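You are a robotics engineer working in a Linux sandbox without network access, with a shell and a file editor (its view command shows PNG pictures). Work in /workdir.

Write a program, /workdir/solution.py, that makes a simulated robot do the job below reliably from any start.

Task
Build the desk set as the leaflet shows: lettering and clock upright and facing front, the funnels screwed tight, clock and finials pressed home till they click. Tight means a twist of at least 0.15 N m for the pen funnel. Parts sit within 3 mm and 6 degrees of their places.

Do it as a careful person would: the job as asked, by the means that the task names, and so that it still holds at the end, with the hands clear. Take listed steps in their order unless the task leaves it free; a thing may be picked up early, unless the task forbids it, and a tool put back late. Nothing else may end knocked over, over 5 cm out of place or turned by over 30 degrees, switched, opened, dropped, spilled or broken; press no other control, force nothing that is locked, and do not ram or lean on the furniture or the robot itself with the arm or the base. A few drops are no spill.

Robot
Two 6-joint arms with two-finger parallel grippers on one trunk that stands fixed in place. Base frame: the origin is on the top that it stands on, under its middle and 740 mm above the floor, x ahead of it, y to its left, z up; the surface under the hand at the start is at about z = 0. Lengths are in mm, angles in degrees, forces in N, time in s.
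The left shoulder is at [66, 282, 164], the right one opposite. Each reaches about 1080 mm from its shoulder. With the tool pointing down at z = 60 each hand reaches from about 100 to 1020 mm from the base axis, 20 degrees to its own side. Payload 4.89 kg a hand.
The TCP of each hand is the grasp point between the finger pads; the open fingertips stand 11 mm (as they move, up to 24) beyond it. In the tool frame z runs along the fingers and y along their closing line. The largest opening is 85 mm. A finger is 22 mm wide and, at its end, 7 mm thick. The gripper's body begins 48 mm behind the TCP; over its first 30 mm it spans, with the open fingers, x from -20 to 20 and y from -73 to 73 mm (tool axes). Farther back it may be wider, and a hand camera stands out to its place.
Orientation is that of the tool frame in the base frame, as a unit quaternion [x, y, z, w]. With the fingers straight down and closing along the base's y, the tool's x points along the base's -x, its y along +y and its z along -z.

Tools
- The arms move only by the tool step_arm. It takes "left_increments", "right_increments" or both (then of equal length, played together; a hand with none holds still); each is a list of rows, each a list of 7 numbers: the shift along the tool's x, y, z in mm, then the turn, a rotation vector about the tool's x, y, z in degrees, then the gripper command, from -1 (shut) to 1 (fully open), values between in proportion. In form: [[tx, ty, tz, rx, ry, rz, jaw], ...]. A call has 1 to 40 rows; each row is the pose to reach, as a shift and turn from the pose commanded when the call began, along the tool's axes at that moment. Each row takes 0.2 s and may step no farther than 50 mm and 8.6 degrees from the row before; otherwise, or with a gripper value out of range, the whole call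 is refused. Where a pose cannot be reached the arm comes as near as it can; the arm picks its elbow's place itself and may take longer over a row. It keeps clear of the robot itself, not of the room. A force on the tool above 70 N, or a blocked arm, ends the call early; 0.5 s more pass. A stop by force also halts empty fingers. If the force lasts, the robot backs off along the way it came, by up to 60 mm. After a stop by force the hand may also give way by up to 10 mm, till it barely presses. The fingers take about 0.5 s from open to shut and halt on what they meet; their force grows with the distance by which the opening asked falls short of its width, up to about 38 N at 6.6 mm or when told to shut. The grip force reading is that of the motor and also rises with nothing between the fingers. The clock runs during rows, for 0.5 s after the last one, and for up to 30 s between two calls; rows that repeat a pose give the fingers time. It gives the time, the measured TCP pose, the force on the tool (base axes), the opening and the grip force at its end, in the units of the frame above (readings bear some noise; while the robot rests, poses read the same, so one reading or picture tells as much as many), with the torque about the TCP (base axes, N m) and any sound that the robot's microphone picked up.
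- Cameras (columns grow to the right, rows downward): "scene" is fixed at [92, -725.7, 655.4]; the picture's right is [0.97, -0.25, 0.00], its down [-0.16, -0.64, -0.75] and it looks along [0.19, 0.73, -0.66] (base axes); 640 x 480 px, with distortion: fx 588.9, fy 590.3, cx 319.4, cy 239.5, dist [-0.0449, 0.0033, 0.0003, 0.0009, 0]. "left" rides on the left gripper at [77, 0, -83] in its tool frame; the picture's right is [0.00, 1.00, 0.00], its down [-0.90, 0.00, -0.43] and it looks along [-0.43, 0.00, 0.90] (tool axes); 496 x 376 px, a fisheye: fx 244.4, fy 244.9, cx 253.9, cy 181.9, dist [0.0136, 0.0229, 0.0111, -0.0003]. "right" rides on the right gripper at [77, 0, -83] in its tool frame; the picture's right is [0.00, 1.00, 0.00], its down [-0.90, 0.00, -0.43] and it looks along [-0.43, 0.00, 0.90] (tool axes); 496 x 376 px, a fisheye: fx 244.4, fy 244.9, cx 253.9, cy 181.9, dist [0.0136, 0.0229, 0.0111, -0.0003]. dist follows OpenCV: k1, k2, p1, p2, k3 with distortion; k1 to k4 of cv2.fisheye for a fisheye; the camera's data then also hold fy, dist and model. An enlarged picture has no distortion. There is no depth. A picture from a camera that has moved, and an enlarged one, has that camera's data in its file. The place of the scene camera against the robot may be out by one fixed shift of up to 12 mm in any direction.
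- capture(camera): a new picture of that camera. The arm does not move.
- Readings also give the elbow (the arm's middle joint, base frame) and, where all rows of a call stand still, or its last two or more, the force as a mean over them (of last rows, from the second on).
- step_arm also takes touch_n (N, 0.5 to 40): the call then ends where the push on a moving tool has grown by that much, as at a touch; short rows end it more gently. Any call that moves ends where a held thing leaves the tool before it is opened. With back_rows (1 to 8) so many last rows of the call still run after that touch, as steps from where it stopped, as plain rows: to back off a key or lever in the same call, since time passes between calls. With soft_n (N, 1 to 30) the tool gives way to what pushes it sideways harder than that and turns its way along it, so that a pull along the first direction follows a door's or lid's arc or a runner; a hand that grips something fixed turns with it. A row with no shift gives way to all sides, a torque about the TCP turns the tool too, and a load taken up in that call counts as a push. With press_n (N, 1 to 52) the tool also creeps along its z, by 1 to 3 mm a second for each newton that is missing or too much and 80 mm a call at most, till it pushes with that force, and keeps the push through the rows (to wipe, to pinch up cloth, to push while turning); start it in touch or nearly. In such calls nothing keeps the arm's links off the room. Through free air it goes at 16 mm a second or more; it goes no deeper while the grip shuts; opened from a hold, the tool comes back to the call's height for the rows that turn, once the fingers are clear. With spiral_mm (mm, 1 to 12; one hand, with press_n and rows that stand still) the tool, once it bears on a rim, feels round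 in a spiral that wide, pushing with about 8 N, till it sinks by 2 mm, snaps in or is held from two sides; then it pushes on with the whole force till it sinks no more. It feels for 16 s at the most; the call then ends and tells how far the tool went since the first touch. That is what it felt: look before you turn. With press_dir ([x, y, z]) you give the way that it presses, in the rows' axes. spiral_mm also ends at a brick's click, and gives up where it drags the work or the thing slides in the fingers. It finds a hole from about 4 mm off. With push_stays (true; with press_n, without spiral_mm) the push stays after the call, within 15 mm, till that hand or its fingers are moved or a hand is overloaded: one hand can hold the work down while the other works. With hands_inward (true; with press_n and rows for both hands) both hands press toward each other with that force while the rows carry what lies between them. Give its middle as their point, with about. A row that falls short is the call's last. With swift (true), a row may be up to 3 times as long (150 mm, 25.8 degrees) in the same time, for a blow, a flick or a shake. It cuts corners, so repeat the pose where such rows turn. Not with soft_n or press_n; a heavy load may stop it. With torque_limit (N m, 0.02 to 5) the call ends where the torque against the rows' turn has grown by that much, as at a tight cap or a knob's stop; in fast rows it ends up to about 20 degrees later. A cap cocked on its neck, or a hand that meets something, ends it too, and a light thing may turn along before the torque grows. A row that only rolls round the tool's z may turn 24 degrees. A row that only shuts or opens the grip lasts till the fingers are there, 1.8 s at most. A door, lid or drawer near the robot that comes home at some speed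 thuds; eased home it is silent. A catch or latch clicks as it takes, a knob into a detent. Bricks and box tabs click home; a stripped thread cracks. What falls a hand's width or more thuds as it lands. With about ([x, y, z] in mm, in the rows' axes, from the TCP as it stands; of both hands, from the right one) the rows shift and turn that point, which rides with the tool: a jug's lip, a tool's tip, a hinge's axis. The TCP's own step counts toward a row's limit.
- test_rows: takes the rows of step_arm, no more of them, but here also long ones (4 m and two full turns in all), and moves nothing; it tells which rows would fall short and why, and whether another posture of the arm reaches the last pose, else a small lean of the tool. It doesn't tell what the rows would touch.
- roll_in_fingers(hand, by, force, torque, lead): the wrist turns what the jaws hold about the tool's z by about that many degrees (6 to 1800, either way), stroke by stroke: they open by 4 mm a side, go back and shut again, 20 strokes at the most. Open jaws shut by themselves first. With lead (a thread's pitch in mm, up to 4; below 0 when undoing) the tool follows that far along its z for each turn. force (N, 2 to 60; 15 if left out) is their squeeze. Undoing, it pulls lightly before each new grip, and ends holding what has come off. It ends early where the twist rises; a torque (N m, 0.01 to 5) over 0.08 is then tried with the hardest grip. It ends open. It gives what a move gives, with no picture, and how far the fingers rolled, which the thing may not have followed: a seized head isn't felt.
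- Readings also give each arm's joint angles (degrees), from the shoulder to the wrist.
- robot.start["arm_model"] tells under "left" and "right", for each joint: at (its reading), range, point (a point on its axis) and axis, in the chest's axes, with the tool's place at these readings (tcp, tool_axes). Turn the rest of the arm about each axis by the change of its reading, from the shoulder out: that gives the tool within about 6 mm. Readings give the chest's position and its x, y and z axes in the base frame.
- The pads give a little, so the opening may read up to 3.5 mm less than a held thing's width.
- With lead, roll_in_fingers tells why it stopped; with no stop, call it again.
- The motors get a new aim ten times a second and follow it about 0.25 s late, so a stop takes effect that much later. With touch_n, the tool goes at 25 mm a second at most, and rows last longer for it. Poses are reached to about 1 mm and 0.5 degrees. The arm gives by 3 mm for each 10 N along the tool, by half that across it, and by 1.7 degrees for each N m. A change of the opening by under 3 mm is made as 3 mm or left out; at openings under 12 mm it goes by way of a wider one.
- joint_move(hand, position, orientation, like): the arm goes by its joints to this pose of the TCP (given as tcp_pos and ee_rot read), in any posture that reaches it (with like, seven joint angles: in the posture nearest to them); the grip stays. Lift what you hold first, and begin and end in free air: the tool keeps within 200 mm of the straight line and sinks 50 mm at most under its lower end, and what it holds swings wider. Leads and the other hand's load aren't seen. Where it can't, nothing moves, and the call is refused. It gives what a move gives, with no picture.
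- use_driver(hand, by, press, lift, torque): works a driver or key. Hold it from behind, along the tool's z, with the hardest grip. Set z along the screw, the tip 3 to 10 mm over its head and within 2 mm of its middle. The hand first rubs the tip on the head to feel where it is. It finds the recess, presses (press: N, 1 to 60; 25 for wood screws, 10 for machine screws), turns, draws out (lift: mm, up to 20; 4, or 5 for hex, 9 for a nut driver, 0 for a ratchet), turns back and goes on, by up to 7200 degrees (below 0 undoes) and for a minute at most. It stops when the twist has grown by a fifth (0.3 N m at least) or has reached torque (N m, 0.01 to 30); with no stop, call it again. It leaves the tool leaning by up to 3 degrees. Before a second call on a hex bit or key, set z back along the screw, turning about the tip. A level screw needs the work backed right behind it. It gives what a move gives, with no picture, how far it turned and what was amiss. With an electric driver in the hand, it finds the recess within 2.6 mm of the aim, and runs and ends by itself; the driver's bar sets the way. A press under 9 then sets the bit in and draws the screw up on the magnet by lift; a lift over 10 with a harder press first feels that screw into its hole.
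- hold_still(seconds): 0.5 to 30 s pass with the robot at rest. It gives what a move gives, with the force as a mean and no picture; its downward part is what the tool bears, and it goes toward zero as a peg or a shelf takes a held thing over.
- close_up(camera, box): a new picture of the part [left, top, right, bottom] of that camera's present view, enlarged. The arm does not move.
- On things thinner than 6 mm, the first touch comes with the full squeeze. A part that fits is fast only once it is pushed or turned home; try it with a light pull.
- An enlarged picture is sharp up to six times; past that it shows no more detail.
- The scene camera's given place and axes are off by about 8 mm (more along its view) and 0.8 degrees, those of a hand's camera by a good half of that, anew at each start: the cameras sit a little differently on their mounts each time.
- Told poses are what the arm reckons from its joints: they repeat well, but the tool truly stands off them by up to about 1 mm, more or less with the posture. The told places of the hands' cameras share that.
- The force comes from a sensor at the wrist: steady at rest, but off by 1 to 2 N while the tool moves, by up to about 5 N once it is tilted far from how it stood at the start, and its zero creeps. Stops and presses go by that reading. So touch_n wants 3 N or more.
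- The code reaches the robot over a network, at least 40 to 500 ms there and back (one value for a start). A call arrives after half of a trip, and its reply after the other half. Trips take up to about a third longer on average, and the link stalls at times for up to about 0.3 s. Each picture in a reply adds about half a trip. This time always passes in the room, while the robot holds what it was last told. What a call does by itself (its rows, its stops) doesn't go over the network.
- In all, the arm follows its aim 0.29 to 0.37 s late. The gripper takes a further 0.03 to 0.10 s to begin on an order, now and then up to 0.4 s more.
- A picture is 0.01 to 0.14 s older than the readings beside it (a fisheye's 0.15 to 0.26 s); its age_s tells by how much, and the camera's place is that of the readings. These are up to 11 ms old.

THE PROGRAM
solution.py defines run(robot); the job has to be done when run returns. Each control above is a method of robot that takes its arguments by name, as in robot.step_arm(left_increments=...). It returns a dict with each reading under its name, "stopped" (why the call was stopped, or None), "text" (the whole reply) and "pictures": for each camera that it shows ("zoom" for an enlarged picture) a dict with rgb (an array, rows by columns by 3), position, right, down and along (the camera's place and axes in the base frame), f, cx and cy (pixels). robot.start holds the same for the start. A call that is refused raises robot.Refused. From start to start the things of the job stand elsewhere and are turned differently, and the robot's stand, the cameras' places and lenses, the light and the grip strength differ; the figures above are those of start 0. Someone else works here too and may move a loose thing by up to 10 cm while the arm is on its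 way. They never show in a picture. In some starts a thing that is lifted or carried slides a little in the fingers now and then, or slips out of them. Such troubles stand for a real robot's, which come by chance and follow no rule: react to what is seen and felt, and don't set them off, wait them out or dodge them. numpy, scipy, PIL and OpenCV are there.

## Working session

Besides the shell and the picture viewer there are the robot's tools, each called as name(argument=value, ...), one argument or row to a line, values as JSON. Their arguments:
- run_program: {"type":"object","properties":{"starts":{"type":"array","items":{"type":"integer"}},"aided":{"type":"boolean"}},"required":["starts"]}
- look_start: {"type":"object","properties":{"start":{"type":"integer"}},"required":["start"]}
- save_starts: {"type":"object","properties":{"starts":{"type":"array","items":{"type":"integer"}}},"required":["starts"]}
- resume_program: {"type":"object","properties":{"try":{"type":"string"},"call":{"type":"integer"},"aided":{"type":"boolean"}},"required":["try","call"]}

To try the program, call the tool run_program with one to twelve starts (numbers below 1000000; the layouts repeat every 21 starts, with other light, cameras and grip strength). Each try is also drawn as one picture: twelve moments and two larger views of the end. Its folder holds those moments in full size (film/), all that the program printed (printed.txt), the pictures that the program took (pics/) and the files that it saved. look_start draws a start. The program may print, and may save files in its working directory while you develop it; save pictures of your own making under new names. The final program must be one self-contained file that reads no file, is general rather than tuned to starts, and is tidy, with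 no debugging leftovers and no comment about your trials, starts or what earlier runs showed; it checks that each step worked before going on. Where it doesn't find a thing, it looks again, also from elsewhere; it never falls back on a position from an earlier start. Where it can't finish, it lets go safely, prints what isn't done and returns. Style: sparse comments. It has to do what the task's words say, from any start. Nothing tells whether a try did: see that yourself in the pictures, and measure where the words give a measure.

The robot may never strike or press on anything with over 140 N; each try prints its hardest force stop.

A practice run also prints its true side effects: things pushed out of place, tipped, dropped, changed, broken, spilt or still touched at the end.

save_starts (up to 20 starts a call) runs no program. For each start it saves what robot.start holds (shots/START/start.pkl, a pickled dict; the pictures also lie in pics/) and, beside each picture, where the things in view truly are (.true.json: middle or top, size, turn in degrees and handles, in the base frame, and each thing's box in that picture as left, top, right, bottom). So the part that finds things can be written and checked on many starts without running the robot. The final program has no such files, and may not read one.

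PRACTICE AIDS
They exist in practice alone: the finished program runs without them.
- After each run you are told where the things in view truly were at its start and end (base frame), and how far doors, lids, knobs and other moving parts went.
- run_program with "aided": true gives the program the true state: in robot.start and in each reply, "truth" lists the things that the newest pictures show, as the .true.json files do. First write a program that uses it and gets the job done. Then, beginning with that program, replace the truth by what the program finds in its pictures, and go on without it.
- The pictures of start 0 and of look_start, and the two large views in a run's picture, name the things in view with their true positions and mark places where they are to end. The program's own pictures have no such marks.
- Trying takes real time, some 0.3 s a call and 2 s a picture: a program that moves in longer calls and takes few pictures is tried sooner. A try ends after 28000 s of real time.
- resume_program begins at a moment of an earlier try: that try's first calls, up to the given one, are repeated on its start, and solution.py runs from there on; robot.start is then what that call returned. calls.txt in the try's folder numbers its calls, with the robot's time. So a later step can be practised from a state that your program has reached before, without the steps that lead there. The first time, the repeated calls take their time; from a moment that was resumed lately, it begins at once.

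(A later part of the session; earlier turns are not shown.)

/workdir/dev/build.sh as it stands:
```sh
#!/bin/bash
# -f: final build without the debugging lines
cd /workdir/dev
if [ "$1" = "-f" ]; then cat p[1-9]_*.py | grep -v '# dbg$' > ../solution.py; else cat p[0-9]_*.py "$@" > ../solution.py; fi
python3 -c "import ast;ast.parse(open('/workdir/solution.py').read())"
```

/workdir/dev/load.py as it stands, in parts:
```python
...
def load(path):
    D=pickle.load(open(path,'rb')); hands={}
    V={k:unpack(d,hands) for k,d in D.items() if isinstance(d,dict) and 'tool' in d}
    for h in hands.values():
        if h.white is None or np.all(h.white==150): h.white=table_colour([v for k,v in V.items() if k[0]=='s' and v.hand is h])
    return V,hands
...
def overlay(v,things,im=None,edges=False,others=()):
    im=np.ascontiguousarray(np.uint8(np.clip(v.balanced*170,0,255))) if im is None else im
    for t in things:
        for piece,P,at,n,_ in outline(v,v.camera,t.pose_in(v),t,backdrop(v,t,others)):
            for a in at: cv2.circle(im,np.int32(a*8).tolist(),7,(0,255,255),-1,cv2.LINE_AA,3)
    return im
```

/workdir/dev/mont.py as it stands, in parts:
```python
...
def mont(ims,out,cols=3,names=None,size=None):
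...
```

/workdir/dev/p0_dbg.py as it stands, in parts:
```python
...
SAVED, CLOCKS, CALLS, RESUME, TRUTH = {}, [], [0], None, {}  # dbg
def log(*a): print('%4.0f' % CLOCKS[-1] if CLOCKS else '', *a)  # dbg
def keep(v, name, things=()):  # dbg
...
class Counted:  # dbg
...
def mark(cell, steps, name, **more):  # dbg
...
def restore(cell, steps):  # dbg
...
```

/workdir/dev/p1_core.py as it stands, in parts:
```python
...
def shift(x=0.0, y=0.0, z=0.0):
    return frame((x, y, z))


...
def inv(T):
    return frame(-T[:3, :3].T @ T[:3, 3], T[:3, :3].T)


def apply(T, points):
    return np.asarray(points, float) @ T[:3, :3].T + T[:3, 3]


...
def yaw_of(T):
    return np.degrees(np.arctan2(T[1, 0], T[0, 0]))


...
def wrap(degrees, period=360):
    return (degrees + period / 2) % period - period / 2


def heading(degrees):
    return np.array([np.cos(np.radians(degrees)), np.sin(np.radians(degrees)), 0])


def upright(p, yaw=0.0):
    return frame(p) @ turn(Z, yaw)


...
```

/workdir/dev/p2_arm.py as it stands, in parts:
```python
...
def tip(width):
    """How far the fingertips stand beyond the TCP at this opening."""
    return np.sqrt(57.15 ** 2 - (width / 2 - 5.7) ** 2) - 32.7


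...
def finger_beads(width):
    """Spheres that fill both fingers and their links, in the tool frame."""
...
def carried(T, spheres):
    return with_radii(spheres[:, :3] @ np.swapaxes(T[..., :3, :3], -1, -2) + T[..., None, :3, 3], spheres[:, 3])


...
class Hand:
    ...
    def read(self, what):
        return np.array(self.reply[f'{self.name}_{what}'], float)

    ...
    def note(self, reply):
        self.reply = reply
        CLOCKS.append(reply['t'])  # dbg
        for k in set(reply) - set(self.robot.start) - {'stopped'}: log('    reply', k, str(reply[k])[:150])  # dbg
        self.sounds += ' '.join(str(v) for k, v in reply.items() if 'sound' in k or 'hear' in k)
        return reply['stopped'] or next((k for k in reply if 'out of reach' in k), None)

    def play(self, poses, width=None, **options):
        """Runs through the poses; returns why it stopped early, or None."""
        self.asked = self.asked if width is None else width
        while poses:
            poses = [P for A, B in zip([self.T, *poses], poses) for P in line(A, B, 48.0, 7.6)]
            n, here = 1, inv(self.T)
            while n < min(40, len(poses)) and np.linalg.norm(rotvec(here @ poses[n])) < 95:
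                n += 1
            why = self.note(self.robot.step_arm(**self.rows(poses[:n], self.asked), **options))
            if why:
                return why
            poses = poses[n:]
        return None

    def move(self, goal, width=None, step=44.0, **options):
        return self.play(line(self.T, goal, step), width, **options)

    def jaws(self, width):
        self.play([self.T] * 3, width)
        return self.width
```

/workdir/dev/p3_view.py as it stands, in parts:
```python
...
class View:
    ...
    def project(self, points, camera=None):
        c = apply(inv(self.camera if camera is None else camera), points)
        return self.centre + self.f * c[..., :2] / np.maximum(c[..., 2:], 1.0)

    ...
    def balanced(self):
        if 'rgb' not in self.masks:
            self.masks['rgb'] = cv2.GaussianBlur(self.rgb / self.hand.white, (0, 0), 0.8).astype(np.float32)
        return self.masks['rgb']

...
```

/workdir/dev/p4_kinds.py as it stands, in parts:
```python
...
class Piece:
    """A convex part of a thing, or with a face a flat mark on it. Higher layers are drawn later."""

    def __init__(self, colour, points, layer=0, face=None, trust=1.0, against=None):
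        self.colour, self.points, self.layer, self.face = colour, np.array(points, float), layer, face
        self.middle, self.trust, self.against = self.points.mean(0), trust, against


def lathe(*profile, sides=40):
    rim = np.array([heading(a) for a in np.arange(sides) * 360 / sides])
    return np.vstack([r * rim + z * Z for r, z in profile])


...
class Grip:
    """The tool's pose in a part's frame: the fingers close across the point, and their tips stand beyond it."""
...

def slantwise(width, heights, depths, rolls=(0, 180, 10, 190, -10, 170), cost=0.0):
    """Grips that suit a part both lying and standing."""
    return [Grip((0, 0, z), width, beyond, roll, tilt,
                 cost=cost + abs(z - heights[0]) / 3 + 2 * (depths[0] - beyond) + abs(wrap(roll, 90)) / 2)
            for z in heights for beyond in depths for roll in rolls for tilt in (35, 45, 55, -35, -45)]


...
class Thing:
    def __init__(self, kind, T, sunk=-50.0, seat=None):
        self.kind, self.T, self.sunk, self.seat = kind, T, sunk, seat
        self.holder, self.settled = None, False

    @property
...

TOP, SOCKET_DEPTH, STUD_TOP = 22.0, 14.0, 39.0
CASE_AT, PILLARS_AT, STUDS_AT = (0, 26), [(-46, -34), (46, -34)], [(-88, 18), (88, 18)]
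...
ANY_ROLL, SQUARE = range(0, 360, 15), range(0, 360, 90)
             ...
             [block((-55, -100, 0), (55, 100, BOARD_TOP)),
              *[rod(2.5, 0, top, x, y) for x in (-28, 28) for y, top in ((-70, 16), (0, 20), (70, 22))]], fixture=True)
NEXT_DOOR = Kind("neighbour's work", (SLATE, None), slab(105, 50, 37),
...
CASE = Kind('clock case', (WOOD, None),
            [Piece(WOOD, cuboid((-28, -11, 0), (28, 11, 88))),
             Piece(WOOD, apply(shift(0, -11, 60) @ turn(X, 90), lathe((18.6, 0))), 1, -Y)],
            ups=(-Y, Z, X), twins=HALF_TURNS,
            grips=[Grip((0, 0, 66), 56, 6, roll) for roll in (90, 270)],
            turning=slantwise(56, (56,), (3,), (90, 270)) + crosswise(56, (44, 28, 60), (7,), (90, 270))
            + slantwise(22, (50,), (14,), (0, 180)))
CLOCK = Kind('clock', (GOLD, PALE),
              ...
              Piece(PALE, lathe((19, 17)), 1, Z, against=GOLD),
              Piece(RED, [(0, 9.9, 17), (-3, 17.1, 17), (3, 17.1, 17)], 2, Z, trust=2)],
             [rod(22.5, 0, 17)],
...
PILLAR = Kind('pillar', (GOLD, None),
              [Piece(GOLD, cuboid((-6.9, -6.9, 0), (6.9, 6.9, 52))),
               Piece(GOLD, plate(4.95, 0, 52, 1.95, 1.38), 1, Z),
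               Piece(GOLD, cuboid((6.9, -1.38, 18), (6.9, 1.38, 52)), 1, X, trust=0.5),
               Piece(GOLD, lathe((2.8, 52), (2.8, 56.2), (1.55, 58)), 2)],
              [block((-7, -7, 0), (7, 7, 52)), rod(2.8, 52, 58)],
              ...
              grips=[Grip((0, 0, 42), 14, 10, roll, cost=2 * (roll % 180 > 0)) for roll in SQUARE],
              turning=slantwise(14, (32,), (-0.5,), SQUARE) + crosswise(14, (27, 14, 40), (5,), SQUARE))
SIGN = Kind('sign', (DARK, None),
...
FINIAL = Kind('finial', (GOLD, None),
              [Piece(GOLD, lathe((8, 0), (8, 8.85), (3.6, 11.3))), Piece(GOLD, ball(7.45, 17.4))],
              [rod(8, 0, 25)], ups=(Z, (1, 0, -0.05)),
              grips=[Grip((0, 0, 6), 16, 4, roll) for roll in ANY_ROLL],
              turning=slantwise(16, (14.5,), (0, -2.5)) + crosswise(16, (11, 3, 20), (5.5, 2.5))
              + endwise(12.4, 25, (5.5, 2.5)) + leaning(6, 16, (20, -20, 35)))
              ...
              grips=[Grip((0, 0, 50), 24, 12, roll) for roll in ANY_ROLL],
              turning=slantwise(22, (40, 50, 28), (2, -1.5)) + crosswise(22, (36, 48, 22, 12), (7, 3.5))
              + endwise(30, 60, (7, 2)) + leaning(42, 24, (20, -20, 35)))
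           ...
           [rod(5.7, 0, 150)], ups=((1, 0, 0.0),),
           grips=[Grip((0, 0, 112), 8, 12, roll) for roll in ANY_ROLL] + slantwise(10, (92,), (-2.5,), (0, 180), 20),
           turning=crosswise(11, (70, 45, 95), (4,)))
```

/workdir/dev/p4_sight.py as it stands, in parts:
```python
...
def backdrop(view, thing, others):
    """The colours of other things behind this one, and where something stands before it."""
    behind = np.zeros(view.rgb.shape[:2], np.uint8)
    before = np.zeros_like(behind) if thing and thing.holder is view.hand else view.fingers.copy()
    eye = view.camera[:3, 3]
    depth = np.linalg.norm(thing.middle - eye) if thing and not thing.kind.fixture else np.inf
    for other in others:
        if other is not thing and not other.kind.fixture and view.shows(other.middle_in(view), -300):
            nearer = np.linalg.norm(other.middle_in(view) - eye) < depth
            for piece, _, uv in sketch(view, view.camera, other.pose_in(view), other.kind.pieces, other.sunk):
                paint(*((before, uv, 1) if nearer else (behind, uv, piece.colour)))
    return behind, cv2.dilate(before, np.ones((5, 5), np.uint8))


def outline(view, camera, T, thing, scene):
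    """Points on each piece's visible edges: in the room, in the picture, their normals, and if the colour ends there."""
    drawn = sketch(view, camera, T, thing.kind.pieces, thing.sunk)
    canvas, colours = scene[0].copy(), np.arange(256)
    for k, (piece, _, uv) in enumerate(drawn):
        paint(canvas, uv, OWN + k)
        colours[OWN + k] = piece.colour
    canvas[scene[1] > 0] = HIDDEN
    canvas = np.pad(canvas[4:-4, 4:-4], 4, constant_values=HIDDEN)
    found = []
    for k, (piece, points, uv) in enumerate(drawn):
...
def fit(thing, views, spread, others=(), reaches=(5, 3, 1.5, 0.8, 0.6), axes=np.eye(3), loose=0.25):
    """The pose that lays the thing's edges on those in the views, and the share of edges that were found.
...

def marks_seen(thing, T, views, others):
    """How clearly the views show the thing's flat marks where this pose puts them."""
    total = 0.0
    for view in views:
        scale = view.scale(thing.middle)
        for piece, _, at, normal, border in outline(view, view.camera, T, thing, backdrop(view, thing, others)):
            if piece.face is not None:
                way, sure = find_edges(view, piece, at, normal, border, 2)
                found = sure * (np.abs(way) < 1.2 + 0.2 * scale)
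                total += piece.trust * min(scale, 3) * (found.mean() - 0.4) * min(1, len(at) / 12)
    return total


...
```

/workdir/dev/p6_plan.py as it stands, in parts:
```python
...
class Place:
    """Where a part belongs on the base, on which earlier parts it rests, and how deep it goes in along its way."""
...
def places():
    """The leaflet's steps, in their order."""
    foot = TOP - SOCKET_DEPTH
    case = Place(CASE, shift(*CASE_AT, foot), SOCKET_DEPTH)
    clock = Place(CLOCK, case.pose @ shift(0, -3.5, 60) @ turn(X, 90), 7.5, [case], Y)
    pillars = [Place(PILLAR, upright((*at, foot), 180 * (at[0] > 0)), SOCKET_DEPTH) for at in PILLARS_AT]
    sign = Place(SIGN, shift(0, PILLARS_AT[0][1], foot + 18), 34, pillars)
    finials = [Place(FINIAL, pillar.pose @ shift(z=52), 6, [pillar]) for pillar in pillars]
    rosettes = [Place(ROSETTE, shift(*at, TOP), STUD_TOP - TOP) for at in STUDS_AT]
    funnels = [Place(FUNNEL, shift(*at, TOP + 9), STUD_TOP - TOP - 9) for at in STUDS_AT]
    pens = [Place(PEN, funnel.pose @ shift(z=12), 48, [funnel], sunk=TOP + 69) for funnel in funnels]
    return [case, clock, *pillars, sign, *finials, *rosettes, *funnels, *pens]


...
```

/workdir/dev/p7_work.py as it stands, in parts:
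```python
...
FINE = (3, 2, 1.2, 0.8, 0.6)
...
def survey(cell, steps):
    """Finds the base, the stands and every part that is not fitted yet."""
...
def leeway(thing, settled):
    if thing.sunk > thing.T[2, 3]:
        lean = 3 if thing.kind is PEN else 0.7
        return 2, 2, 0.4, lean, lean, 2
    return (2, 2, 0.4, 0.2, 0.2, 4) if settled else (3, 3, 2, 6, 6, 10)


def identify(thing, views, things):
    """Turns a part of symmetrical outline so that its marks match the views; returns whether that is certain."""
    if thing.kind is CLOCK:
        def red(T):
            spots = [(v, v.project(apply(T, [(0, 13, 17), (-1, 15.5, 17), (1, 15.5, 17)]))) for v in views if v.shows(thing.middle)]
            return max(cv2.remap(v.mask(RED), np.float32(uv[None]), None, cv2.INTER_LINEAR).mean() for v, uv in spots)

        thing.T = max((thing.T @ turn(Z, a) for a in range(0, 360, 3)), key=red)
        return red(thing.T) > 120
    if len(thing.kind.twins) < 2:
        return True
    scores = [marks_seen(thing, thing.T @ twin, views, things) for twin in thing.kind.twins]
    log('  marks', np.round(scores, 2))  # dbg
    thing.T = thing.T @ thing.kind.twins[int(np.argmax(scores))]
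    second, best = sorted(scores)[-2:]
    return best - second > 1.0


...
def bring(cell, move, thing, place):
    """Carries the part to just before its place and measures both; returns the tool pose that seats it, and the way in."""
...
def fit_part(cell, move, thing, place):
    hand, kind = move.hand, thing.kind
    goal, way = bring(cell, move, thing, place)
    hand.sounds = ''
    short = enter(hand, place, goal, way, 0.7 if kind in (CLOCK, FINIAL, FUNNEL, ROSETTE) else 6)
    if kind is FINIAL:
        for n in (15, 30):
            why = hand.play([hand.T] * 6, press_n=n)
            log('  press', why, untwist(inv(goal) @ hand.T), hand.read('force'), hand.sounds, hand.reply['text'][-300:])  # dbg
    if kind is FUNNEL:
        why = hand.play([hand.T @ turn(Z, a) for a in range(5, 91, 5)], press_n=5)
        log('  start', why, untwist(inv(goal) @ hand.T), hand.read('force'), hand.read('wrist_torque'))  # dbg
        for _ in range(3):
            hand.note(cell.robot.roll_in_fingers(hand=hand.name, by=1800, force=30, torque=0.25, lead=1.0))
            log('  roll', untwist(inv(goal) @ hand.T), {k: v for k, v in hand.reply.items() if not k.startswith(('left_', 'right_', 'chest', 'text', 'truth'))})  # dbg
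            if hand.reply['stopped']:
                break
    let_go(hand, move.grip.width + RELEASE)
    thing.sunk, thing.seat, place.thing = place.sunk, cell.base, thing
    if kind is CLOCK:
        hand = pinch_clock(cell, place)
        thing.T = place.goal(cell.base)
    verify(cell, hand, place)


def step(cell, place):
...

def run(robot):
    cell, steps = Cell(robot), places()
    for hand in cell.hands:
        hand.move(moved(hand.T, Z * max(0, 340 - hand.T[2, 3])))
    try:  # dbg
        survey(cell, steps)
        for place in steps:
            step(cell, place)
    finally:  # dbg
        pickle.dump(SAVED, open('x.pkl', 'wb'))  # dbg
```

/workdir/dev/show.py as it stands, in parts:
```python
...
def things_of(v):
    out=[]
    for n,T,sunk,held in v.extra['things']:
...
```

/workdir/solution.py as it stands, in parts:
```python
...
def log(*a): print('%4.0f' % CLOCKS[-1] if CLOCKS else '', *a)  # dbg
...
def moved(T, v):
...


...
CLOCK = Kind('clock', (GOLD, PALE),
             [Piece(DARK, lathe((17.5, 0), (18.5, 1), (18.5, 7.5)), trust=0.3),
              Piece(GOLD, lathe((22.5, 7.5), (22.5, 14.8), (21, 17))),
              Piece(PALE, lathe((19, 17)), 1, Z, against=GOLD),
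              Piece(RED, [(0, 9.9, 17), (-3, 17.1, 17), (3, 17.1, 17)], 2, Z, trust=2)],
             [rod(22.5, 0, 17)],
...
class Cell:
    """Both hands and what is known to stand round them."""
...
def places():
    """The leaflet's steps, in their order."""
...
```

View /tmp/o.png

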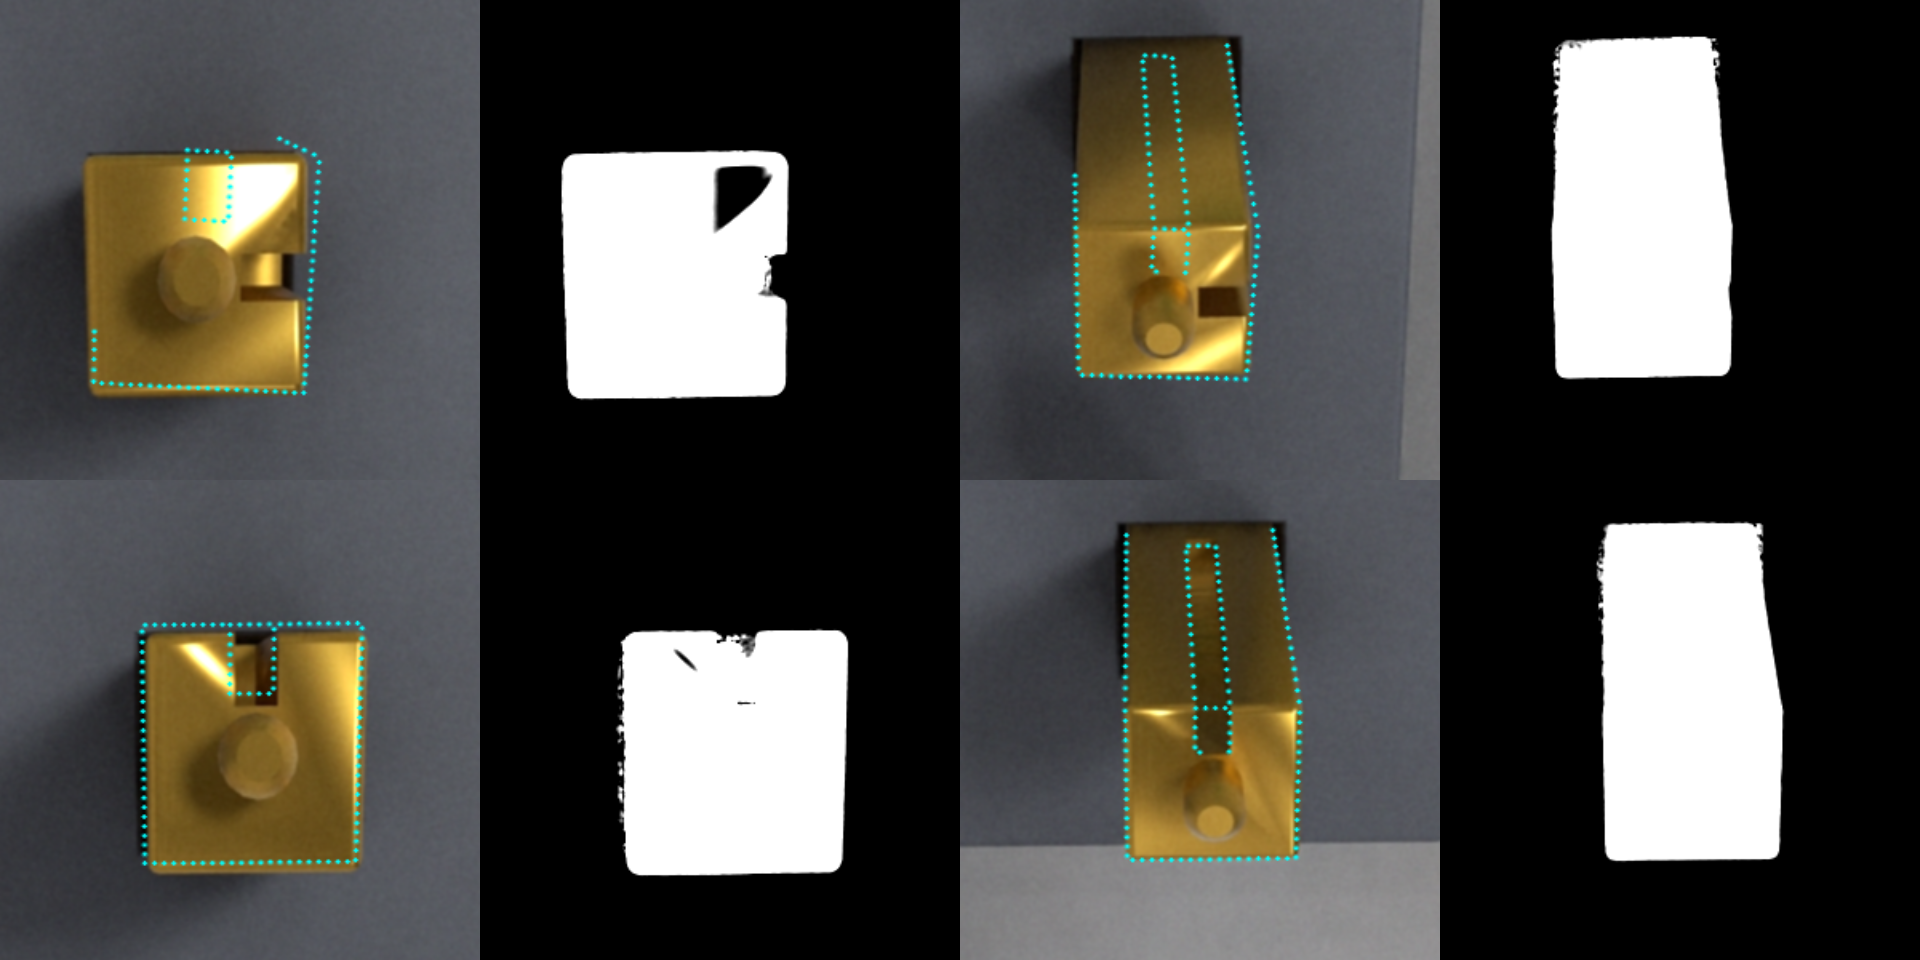

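```bash
cd /workdir; python3 - <<'EOF'
import re
def sub(path, a, b, n=1):
    s=open(path).read(); assert a in s, (path,a); open(path,'w').write(s.replace(a,b) if n==0 else s.replace(a,b,n))
k='dev/p4_kinds.py'
sub(k,'''    """A convex part of a thing, or with a face a flat mark on it. Higher layers are drawn later."""

    def __init__(self, colour, points, layer=0, face=None, trust=1.0, against=None):
        self.colour, self.points, self.layer, self.face = colour, np.array(points, float), layer, face
        self.middle, self.trust, self.against = self.points.mean(0), trust, against''',
'''    """A convex part of a thing, or with a face a flat patch. Higher layers are drawn later; marks tell twin poses apart."""

    def __init__(self, colour, points, layer=0, face=None, trust=1.0, against=None, mark=False):
        self.colour, self.points, self.layer, self.face = colour, np.array(points, float), layer, face
        self.middle, self.trust, self.against, self.mark = self.points.mean(0), trust, against, mark''')
sub(k,'''        self.holder, self.settled = None, False
''','''        self.holder, self.settled, self.oriented = None, False, False

    @property
    def pieces(self):
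        return [piece for piece in self.kind.pieces if self.oriented or not piece.mark]
''')
sub(k,'lathe((18.6, 0))), 1, -Y)]','lathe((19.6, 0))), 1, -Y, mark=True)]')
sub(k,'2, Z, trust=2)]','2, Z, trust=2, mark=True)]')
sub(k,'1.95, 1.38), 1, Z),','1.95, 1.38), 1, Z, mark=True),')
sub(k,'1, X, trust=0.5),','1, X, trust=0.5, mark=True),')
sub(k,'TOP, SOCKET_DEPTH, STUD_TOP = 22.0, 14.0, 39.0','TOP, STUD_TOP = 22.0, 39.0')
sub(k,'((-70, 16), (0, 20), (70, 22))','((-70, 17), (0, 20), (70, 22))')
sub(k,'''def slantwise(width, heights, depths, rolls=(0, 180, 10, 190, -10, 170), cost=0.0):
    """Grips that suit a part both lying and standing."""
    return [Grip((0, 0, z), width, beyond, roll, tilt,
                 cost=cost + abs(z - heights[0]) / 3 + 2 * (depths[0] - beyond) + abs(wrap(roll, 90)) / 2)
            for z in heights for beyond in depths for roll in rolls for tilt in (35, 45, 55, -35, -45)]
''','''def slantwise(width, heights, depths, rolls=(0, 180, 10, 190, -10, 170), cost=0.0):
    """Grips that suit a part both lying and standing: the pads' corners reach so deep past its axis when it lies."""
    return [Grip(z * Z + np.sign(tilt) * (4 - depth) * heading(roll), width, 4, roll, tilt, -7 * np.sign(tilt),
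                 cost + abs(z - heights[0]) / 3 + 2 * (depths[0] - depth) + abs(wrap(roll, 90)))
            for z in heights for depth in depths for roll in rolls for tilt in (35, 45, 55, -35, -45)]
''')
sub(k,"slantwise(56, (56,), (3,), (90, 270))","slantwise(56, (56,), (8.5,), (90, 270))")
sub(k,"slantwise(22, (50,), (14,), (0, 180))","slantwise(22, (56,), (20,), (0, 180))")
sub(k,"slantwise(14, (32,), (-0.5,), SQUARE)","slantwise(14, (36,), (5,), SQUARE)")
sub(k,"slantwise(16, (14.5,), (0, -2.5))","slantwise(16, (16.5, 19), (5.7, 3.7))")
sub(k,"slantwise(22, (40, 50, 28), (2, -1.5))","slantwise(22, (44, 54, 32), (7.5, 4))")
sub(k,"slantwise(10, (92,), (-2.5,), (0, 180), 20)","slantwise(10, (96,), (3,), (0, 180), 20)")
s='dev/p4_sight.py'
sub(s,'other.kind.pieces','other.pieces'); sub(s,'thing.kind.pieces','thing.pieces',0)
sub(s,'''def marks_seen(thing, T, views, others):
    """How clearly the views show the thing's flat marks where this pose puts them."""
    total = 0.0
''','''def notch_seen(T, views):
    """How much darker the views are just inside the sides of a pillar's slot, at its top, than just outside."""
    points = apply(T, [[(r, side * y, 52) for r in np.linspace(3.8, 6.2, 6) for side in (1, -1)] for y in (0.85, 1.95)])
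    total = 0.0
    for view in views:
        inside, outside = np.log(0.1 + cv2.remap(view.balanced[..., 1], np.float32(view.project(points)), None, cv2.INTER_LINEAR))
        total += np.mean(outside - inside)
    return total


def marks_seen(thing, T, views, others):
    """How clearly the views show the thing's flat marks where this pose puts them."""
    total = 0.0
''')
p='dev/p6_plan.py'
sub(p,'''    foot = TOP - SOCKET_DEPTH
    case = Place(CASE, shift(*CASE_AT, foot), SOCKET_DEPTH)''','''    case = Place(CASE, shift(*CASE_AT, TOP - 10), 10)''')
sub(p,'upright((*at, foot), 180 * (at[0] > 0)), SOCKET_DEPTH)','upright((*at, TOP - 12), 180 * (at[0] > 0)), 12)')
sub(p,'foot + 18), 34','TOP + 6), 34')
a='dev/p2_arm.py'
sub(a,'''        for k in set(reply) - set(self.robot.start) - {'stopped'}: log('    reply', k, str(reply[k])[:150])  # dbg
''','''        for k in set(reply) - set(self.robot.start) - {'stopped'}:  # dbg
            if not any(w in k for w in ('joints allow', 'mean force', 'stopped in row')): log('    reply', k, str(reply[k])[:150])  # dbg
''')
EOF
dev/build.sh; cat > /tmp/a.py <<'EOF'
from show import *
V,H=load('/workdir/runs/015_start3/x.pkl')
ks=list(V); ims=[]
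for idx in ([21,22],[29,30],[21,23],[21,24],[21,25],[29,31]):
    vs=[V[ks[k]] for k in idx]
    t=things_of(vs[0])[0]
    T,sh=fit(t,vs,np.array(leeway(t,False))*(2,2,1,1,1,1),(),(7,5)+FINE)
    t.T=T
    print(idx,T[:3,3],yaw_of(T),sh)
    for v in vs:
        t2=Thing(PILLAR,T,t.sunk); T2=fit(t2,[v],(1,1,.1,.1,.1,1),(),FINE)[0]
        print('   ',np.round([notch_seen(T2@tw,[v]) for tw in PILLAR.twins],2))
        im=overlay(v,[t]); ims.append(cv2.resize(im[100:400,100:400],None,fx=1.3,fy=1.3))
mont(ims,'/tmp/o.png',4)
for g in FINIAL.turning[:10]:
    b=carried(g.tool,finger_beads(16)); print(np.round(g.tool[:3,2],2), 'low z',(b[:,2]-b[:,3]).min().round(1),'x',(b[:,0]-b[:,3]).min().round(1),(b[:,0]+b[:,3]).max().round(1), apply(inv(g.tool),(0,0,17.4))-[0,0,tip(16)])
EOF
./py /tmp/a.py
```

```text
[21, 22] [193.76 202.7   20.85] -97.78934350556473 0.8482478097622028
    [0.04 0.01 0.02 0.5 ]
    [-0.03 -0.01 -0.07  0.92]
[29, 30] [201.96 258.34  21.3 ] -97.97485676946995 0.947622027534418
    [ 0.72  0.   -0.01  0.02]
    [ 0.59  0.03 -0.08 -0.02]
[21, 23] [194.53 204.26  21.7 ] -98.031329742778 0.8655368629391391
    [0.04 0.01 0.02 0.47]
    [0.05 0.03 0.02 0.63]
[21, 24] [194.7  204.22  21.34] -97.91034585926866 0.806075365290951
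    [0.04 0.01 0.02 0.48]
    [-0.06  0.06 -0.05 -0.41]
[21, 25] [194.21 203.91  21.79] -97.91793266130608 0.8757598784194529
    [0.04 0.01 0.02 0.47]
    [-0.01 -0.01 -0.16  1.09]
[29, 31] [202.07 259.29  21.96] -98.04962971683281 0.9468555827527773
    [ 0.72  0.   -0.01  0.02]
    [ 0.49  0.01 -0.13 -0.05]
[-0.57  0.   -0.82] low z 4.3 x -5.9 77.2 [ 6.12  0.   -5.71]
[-0.71  0.   -0.71] low z 2.4 x -5.9 88.0 [ 6.43  0.   -5.84]
[-0.82  0.   -0.57] low z 0.9 x -5.9 96.3 [ 6.76  0.   -5.91]
[ 0.57  0.   -0.82] low z 4.3 x -77.2 5.9 [-6.12  0.   -5.71]
[ 0.71  0.   -0.71] low z 2.4 x -88.0 5.9 [-6.43  0.   -5.84]
[ 0.57 -0.   -0.82] low z 4.3 x -77.2 5.9 [ 6.12 -0.   -5.71]
[ 0.71 -0.   -0.71] low z 2.4 x -88.0 5.9 [ 6.43  0.   -5.84]
[ 0.82 -0.   -0.57] low z 0.9 x -96.3 5.9 [ 6.76  0.   -5.91]
[-0.57  0.   -0.82] low z 4.3 x -5.9 77.2 [-6.12  0.   -5.71]
[-0.71  0.   -0.71] low z 2.4 x -5.9 88.0 [-6.43  0.   -5.84]
```

View /tmp/o.png

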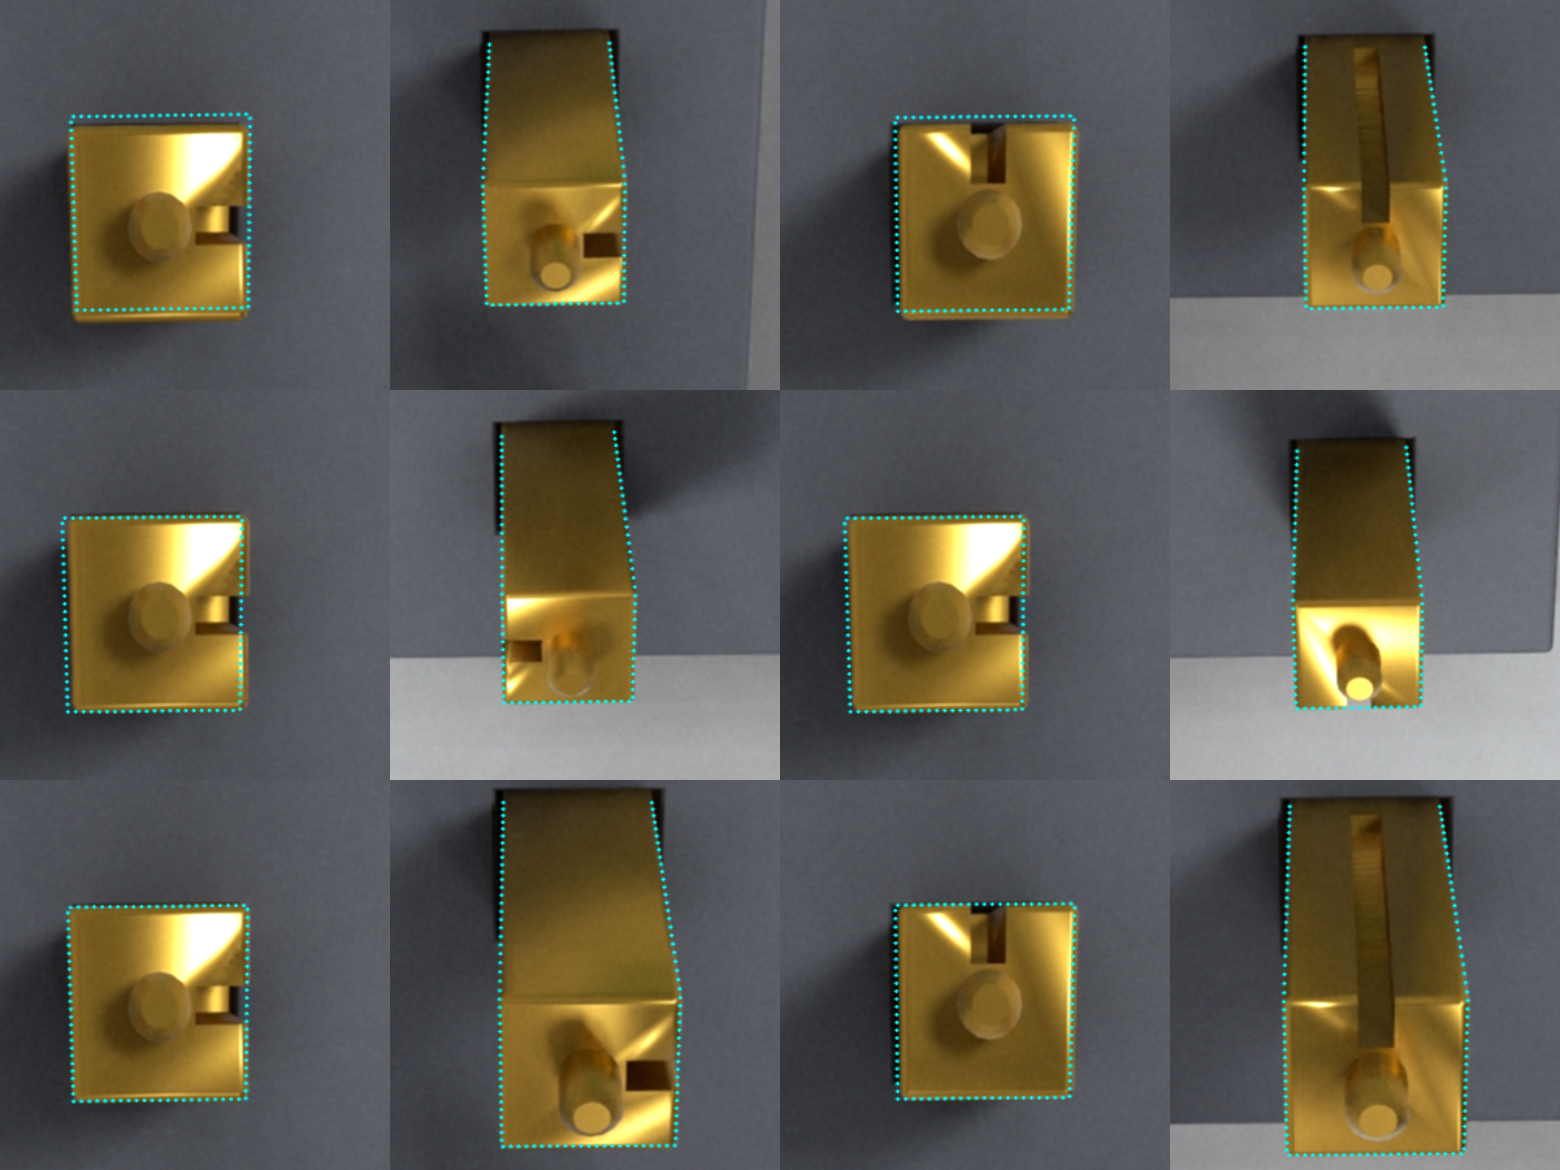

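```bash
cd /workdir; cat > dev/ed.py <<'EOF'
def sub(path, a, b, n=1):
    path='/workdir/dev/'+path if not path.startswith('/') else path
    s=open(path).read(); assert a in s, (path,a); open(path,'w').write(s.replace(a,b) if n==0 else s.replace(a,b,n))
EOF
cat > /tmp/e.py <<'EOF'
from ed import sub
sub('p4_sight.py','''def notch_seen(T, views):
    """How much darker the views are just inside the sides of a pillar's slot, at its top, than just outside."""
    points = apply(T, [[(r, side * y, 52) for r in np.linspace(3.8, 6.2, 6) for side in (1, -1)] for y in (0.85, 1.95)])
    total = 0.0
    for view in views:
        inside, outside = np.log(0.1 + cv2.remap(view.balanced[..., 1], np.float32(view.project(points)), None, cv2.INTER_LINEAR))
        total += np.mean(outside - inside)
    return total
''','''def notch_seen(T, view):
    """How much the view differs between just inside and just outside the slot in a pillar's top."""
    points = apply(T, [[(r, side * y, 52) for r in np.linspace(3.8, 6.2, 6) for side in (1, -1)] for y in (0.85, 1.95)])
    inside, outside = np.log(0.1 + cv2.remap(view.balanced[..., 1], np.float32(view.project(points)), None, cv2.INTER_LINEAR))
    return abs(np.mean(outside - inside))
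''')
sub('p2_arm.py','''        self.asked = self.asked if width is None else width
        while poses:''','''        self.asked = self.asked if width is None else width
        poses = poses if options else poses + poses[-1:] * 2
        while poses:''')
sub('p2_arm.py','self.play([self.T] * 3, width)','self.play([self.T], width)')
sub('p7_work.py','''    if thing.kind is CLOCK:
        def red(T):''','''    thing.oriented = True
    if thing.kind is CLOCK:
        def red(T):''')
sub('p7_work.py','''    scores = [marks_seen(thing, thing.T @ twin, views, things) for twin in thing.kind.twins]
''','''    if thing.kind is PILLAR:
        poses = [fit(Thing(PILLAR, thing.T, thing.sunk), [v], (1, 1, 0.1, 0.1, 0.1, 1), things, FINE)[0] for v in views]
        scores = [3 * sum(notch_seen(T @ twin, v) for T, v in zip(poses, views)) for twin in PILLAR.twins]
    else:
        scores = [marks_seen(thing, thing.T @ twin, views, things) for twin in thing.kind.twins]
''')
sub('p7_work.py','''    goal, way = bring(cell, move, thing, place)
''','''    mark(cell, STEPS, 'held ' + kind.name, hand=hand.name, grip=kind.grips.index(move.grip), spin=move.spin)  # dbg
    goal, way = bring(cell, move, thing, place)
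    mark(cell, STEPS, 'near ' + kind.name, hand=hand.name, grip=kind.grips.index(move.grip), spin=move.spin)  # dbg
    if STOP == kind.name: raise SystemExit  # dbg
''')
s=open('/workdir/dev/p7_work.py').read()
s=s[:s.index('def run(robot):')]+'''def run(robot):
    robot = Counted(robot)  # dbg
    cell, steps = Cell(robot), places()
    STEPS[:] = steps  # dbg
    try:  # dbg
        if RESUME: more = restore(cell, steps)  # dbg
        if RESUME and 'experiment' in globals(): return experiment(cell, steps, more)  # dbg
        if not RESUME:  # dbg
            for hand in cell.hands:
                hand.move(moved(hand.T, Z * max(0, 340 - hand.T[2, 3])))
            survey(cell, steps)
        for place in steps:
            if place.thing: continue
            mark(cell, steps, place.kind.name)  # dbg
            step(cell, place)
    except SystemExit: pass  # dbg
    finally:  # dbg
        pickle.dump(SAVED, open('x.pkl', 'wb'))  # dbg
'''
open('/workdir/dev/p7_work.py','w').write(s)
sub('p0_dbg.py','def log(','STEPS, STOP = [], None  # dbg\ndef log(')
EOF
./py /tmp/e.py; dev/build.sh; echo "STOP = 'clock'" >> solution.py
```

```text
(no output)
```

run_program(
  starts=[3],
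  aided=true,
)

```text
start 3: the program crashed; ended at 253 s after 135 calls; force stops 0; side effects: desk case is still touched; desk clock is still touched; picture: runs/016_start3/film.png
truly, at the start (base frame, mm): marble base middle [135.0, -31.0, 20.0], turned 86.0 degrees; brass rosette middle [448.0, -121.0, 5.0], turned 38.0 degrees; desk pen middle [350.0, 237.0, 81.0], turned -98.0 degrees; slotted pillar middle [202.0, 260.0, 51.0], turned -98.0 degrees; brass rosette middle [265.0, -367.0, 5.0], turned 14.0 degrees; desk pen middle [344.0, 183.0, 81.0], turned -98.0 degrees; slotted pillar middle [194.0, 204.0, 51.0], turned 172.0 degrees; engraved sign middle [272.0, 222.0, 41.0], turned -98.0 degrees; clock case middle [271.0, 67.0, 11.0], turned 5.0 degrees; pen funnel middle [384.0, -207.0, 42.0], turned -90.0 degrees; ball finial middle [259.0, -210.0, 19.0], turned 22.0 degrees; pen funnel middle [384.0, -263.0, 42.0], turned -90.0 degrees; ball finial middle [244.0, -263.0, 25.0], turned -90.0 degrees; clock insert middle [386.0, 68.0, 9.0], turned 61.0 degrees; desk set leaflet middle [614.0, 36.0, 133.0], turned -93.0 degrees; trim board middle [314.0, -235.0, 11.0], turned -90.0 degrees
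truly, at the end (base frame, mm): marble base middle [135.0, -31.0, 20.0], turned 86.0 degrees; brass rosette middle [448.0, -121.0, 5.0], turned 38.0 degrees; desk pen middle [350.0, 237.0, 81.0], turned -98.0 degrees; slotted pillar middle [202.0, 260.0, 51.0], turned -98.0 degrees; brass rosette middle [265.0, -367.0, 5.0], turned 14.0 degrees; desk pen middle [344.0, 183.0, 81.0], turned -98.0 degrees; slotted pillar middle [194.0, 204.0, 51.0], turned 172.0 degrees; engraved sign middle [272.0, 222.0, 41.0], turned -98.0 degrees; clock case middle [74.0, -38.0, 45.0], turned 105.0 degrees; pen funnel middle [384.0, -207.0, 42.0], turned -90.0 degrees; ball finial middle [259.0, -210.0, 19.0], turned 22.0 degrees; pen funnel middle [384.0, -263.0, 42.0], turned -90.0 degrees; ball finial middle [244.0, -263.0, 25.0], turned -90.0 degrees; clock insert middle [102.0, -34.0, 177.0], turned 88.0 degrees; trim board middle [314.0, -235.0, 11.0], turned -90.0 degrees; desk set rack middle [272.0, 222.0, 18.0], turned -98.0 degrees
long as the tool got left 1.45 off [-0.88 -0.1  -1.18 -0.01  0.04 -0.05] F [ 0.5  0.2 -0.2] 
 192   examined clock case left [1.0] [ 0.39 -0.89 -0.91]
 192   marks [ 1.17  0.   -0.67  0.  ]
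 192   at [286.18  21.4   43.4 ] axis [-0.  0.  1.] yaw -160.1 share 0.98 True
 192 clock case left cost 4 tilt 0 to place
 193   pre-grasp [-0.21  0.14 -0.36  0.01  0.02  0.  ] share 0.98
 197   feel None left -0.36 off [-0.24 -0.19  0.36 -0.26  0.13 -0.29] F [-0.6  0.   0.5] 
 200   width 56.0 24.3 F [-0.2  0.2  0.8]
 202 ckpt 108 held clock case
 205   seat base [-1.02 -0.14 -0.32 -0.    0.   -0.22] share 0.99
 208   load [-0.09 -0.36  0.39  0.09  0.23  0.08] share 0.82 56.0
 208   seat base [ 0.18  0.02 -0.09 -0.01  0.   -0.03] share 0.98
 208 ckpt 112 near clock case
 210   above [ 0.01 -0.29  0.33 -0.05  0.25  0.28]
 212   above [-0.04  0.42 -0.47 -0.07 -0.32 -0.18]
 214   feel stopped in row 7 (left hand): the force on the tool changed by as much as was asked; the commanded pose now lies on the row's line, as far along as the tool got left 14.47 off [  0.21   0.13 -14.47  -0.16   0.26  -0.18] F [-0.5  0.   1.1] 
 217   verify [-1.28  4.06  8.52] tilt 3.2 share 0.10
 217 ckpt 118 clock
 232   examined clock right [1.0] [-0.35  1.   -0.09]
 232   at [386.48  67.98   9.18] axis [-0. -0.  1.] yaw 60.8 share 0.99 True
 232 clock right cost 13 tilt 42 to place
 239   pre-grasp [-0.26 -0.32  0.2   0.02  0.02  0.05] share 1.00
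 243   feel None left -0.45 off [ 0.36 -0.2   0.44  0.2   0.23  0.05] F [-2.2  1.2 -1. ] 
 244   width 44.8 25.1 F [-2.3  0.8 -0.7]
 247 ckpt 132 held clock
 252   seat clock case [ 1.95 -2.36  0.2  -1.25 -3.79 -5.44] share 0.27
Traceback (most recent call last):
  File "solution.py", line 1846, in run
    step(cell, place)
    ~~~~^^^^^^^^^^^^^
  File "solution.py", line 1828, in step
    return fit_part(cell, move, thing, place)
  File "solution.py", line 1786, in fit_part
    goal, way = bring(cell, move, thing, place)
                ~~~~~^^^^^^^^^^^^^^^^^^^^^^^^^^
  File "solution.py", line 1740, in bring
    refit_seat(cell, place, views)
    ~~~~~~~~~~^^^^^^^^^^^^^^^^^^^^
  File "solution.py", line 1719, in refit_seat
    raise Lost(f'the {seat.kind.name} is not where it was')
<run_path>.Lost: the clock case is not where it was
```

```bash
cd /workdir; head -32 runs/016_start3/printed.txt | cut -c1-250 | sed 's/stopped in row.*tool got/TOUCH/'; ./py dev/show.py 016 7-13
```

```text
  70 lens left 6 [-0.63  1.    7.66  0.16  0.26  0.42] [135.12 -32.05   0.16] 86.20561069369519
 106 lens right 6 [-3.78 -0.48 -4.88 -0.39  0.25  0.5 ] [134.97 -31.01   0.53] 86.430917735689
 106 found [('base', 135, -31, 20), ('rack', 273, 222, 18), ('sign', 273, 222, 41), ('pillar', 202, 259, 51), ('pillar', 195, 204, 51), ('pen', 350, 237, 81), ('pen', 345, 183, 81), ('board', 314, -234, 6), ("neighbour's work", 376, -472, 18), ("neig
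 106 ckpt 63 clock case
 129   examined clock case right [0.99] [-0.55  1.   -0.03]
 129   marks [ 3.6  0.  -1.7  0. ]
 129   at [270.51  67.71  11.02] axis [-0.09  1.   -0.  ] yaw 5.1 share 0.99 True
 129 clock case right cost 101 tilt 90 to [301.05 -19.35  11.  ]
 131   pre-grasp [-0.01 -0.22  0.21 -0.07 -0.    0.02] share 1.00
 135   feel None left -0.00 off [-0.46  0.24  0.   -0.05 -0.14  0.19] F [-0.1 -0.6  0.3] 
 137   width 56.0 25.0 F [ 0.1 -0.1  0.9]
 140   load [-0.25  0.14 -0.    0.01 -0.02  0.  ] share 0.89 56.0
 144   feel None left 0.65 off [-0.57 -0.04 -0.68  0.01  0.03  0.05] F [-0.8  0.6  3.5] 
 151   examined clock case right [0.97] [ 0.77 -0.73 -0.05]
 151   marks [ 3.6  0.  -1.8  0. ]
 151   at [286.59  21.9   11.01] axis [-0.34  0.94 -0.  ] yaw 20.0 share 0.97 True
 151 clock case right cost 56 tilt 45 to [286.  22.   0.]
 157   pre-grasp [ 0.11  0.24 -0.46  0.11 -0.01  0.01] share 0.97
 161   feel None left 0.53 off [ 0.23  0.01 -0.53 -0.12  0.27  0.22] F [-0.5  0.6 -0.6] 
 163   width 56.0 24.9 F [-0.1  0.8 -0.6]
 175   load [-0.56  0.08 -0.37  0.15  0.21 -0.12] share 0.90 56.0
 179   feel TOUCH left 1.45 off [-0.88 -0.1  -1.18 -0.01  0.04 -0.05] F [ 0.5  0.2 -0.2] 
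 192   examined clock case left [1.0] [ 0.39 -0.89 -0.91]
 192   marks [ 1.17  0.   -0.67  0.  ]
 192   at [286.18  21.4   43.4 ] axis [-0.  0.  1.] yaw -160.1 share 0.98 True
 192 clock case left cost 4 tilt 0 to place
 193   pre-grasp [-0.21  0.14 -0.36  0.01  0.02  0.  ] share 0.98
 197   feel None left -0.36 off [-0.24 -0.19  0.36 -0.26  0.13 -0.29] F [-0.6  0.   0.5] 
 200   width 56.0 24.3 F [-0.2  0.2  0.8]
 202 ckpt 108 held clock case
 205   seat base [-1.02 -0.14 -0.32 -0.    0.   -0.22] share 0.99
 208   load [-0.09 -0.36  0.39  0.09  0.23  0.08] share 0.82 56.0
```

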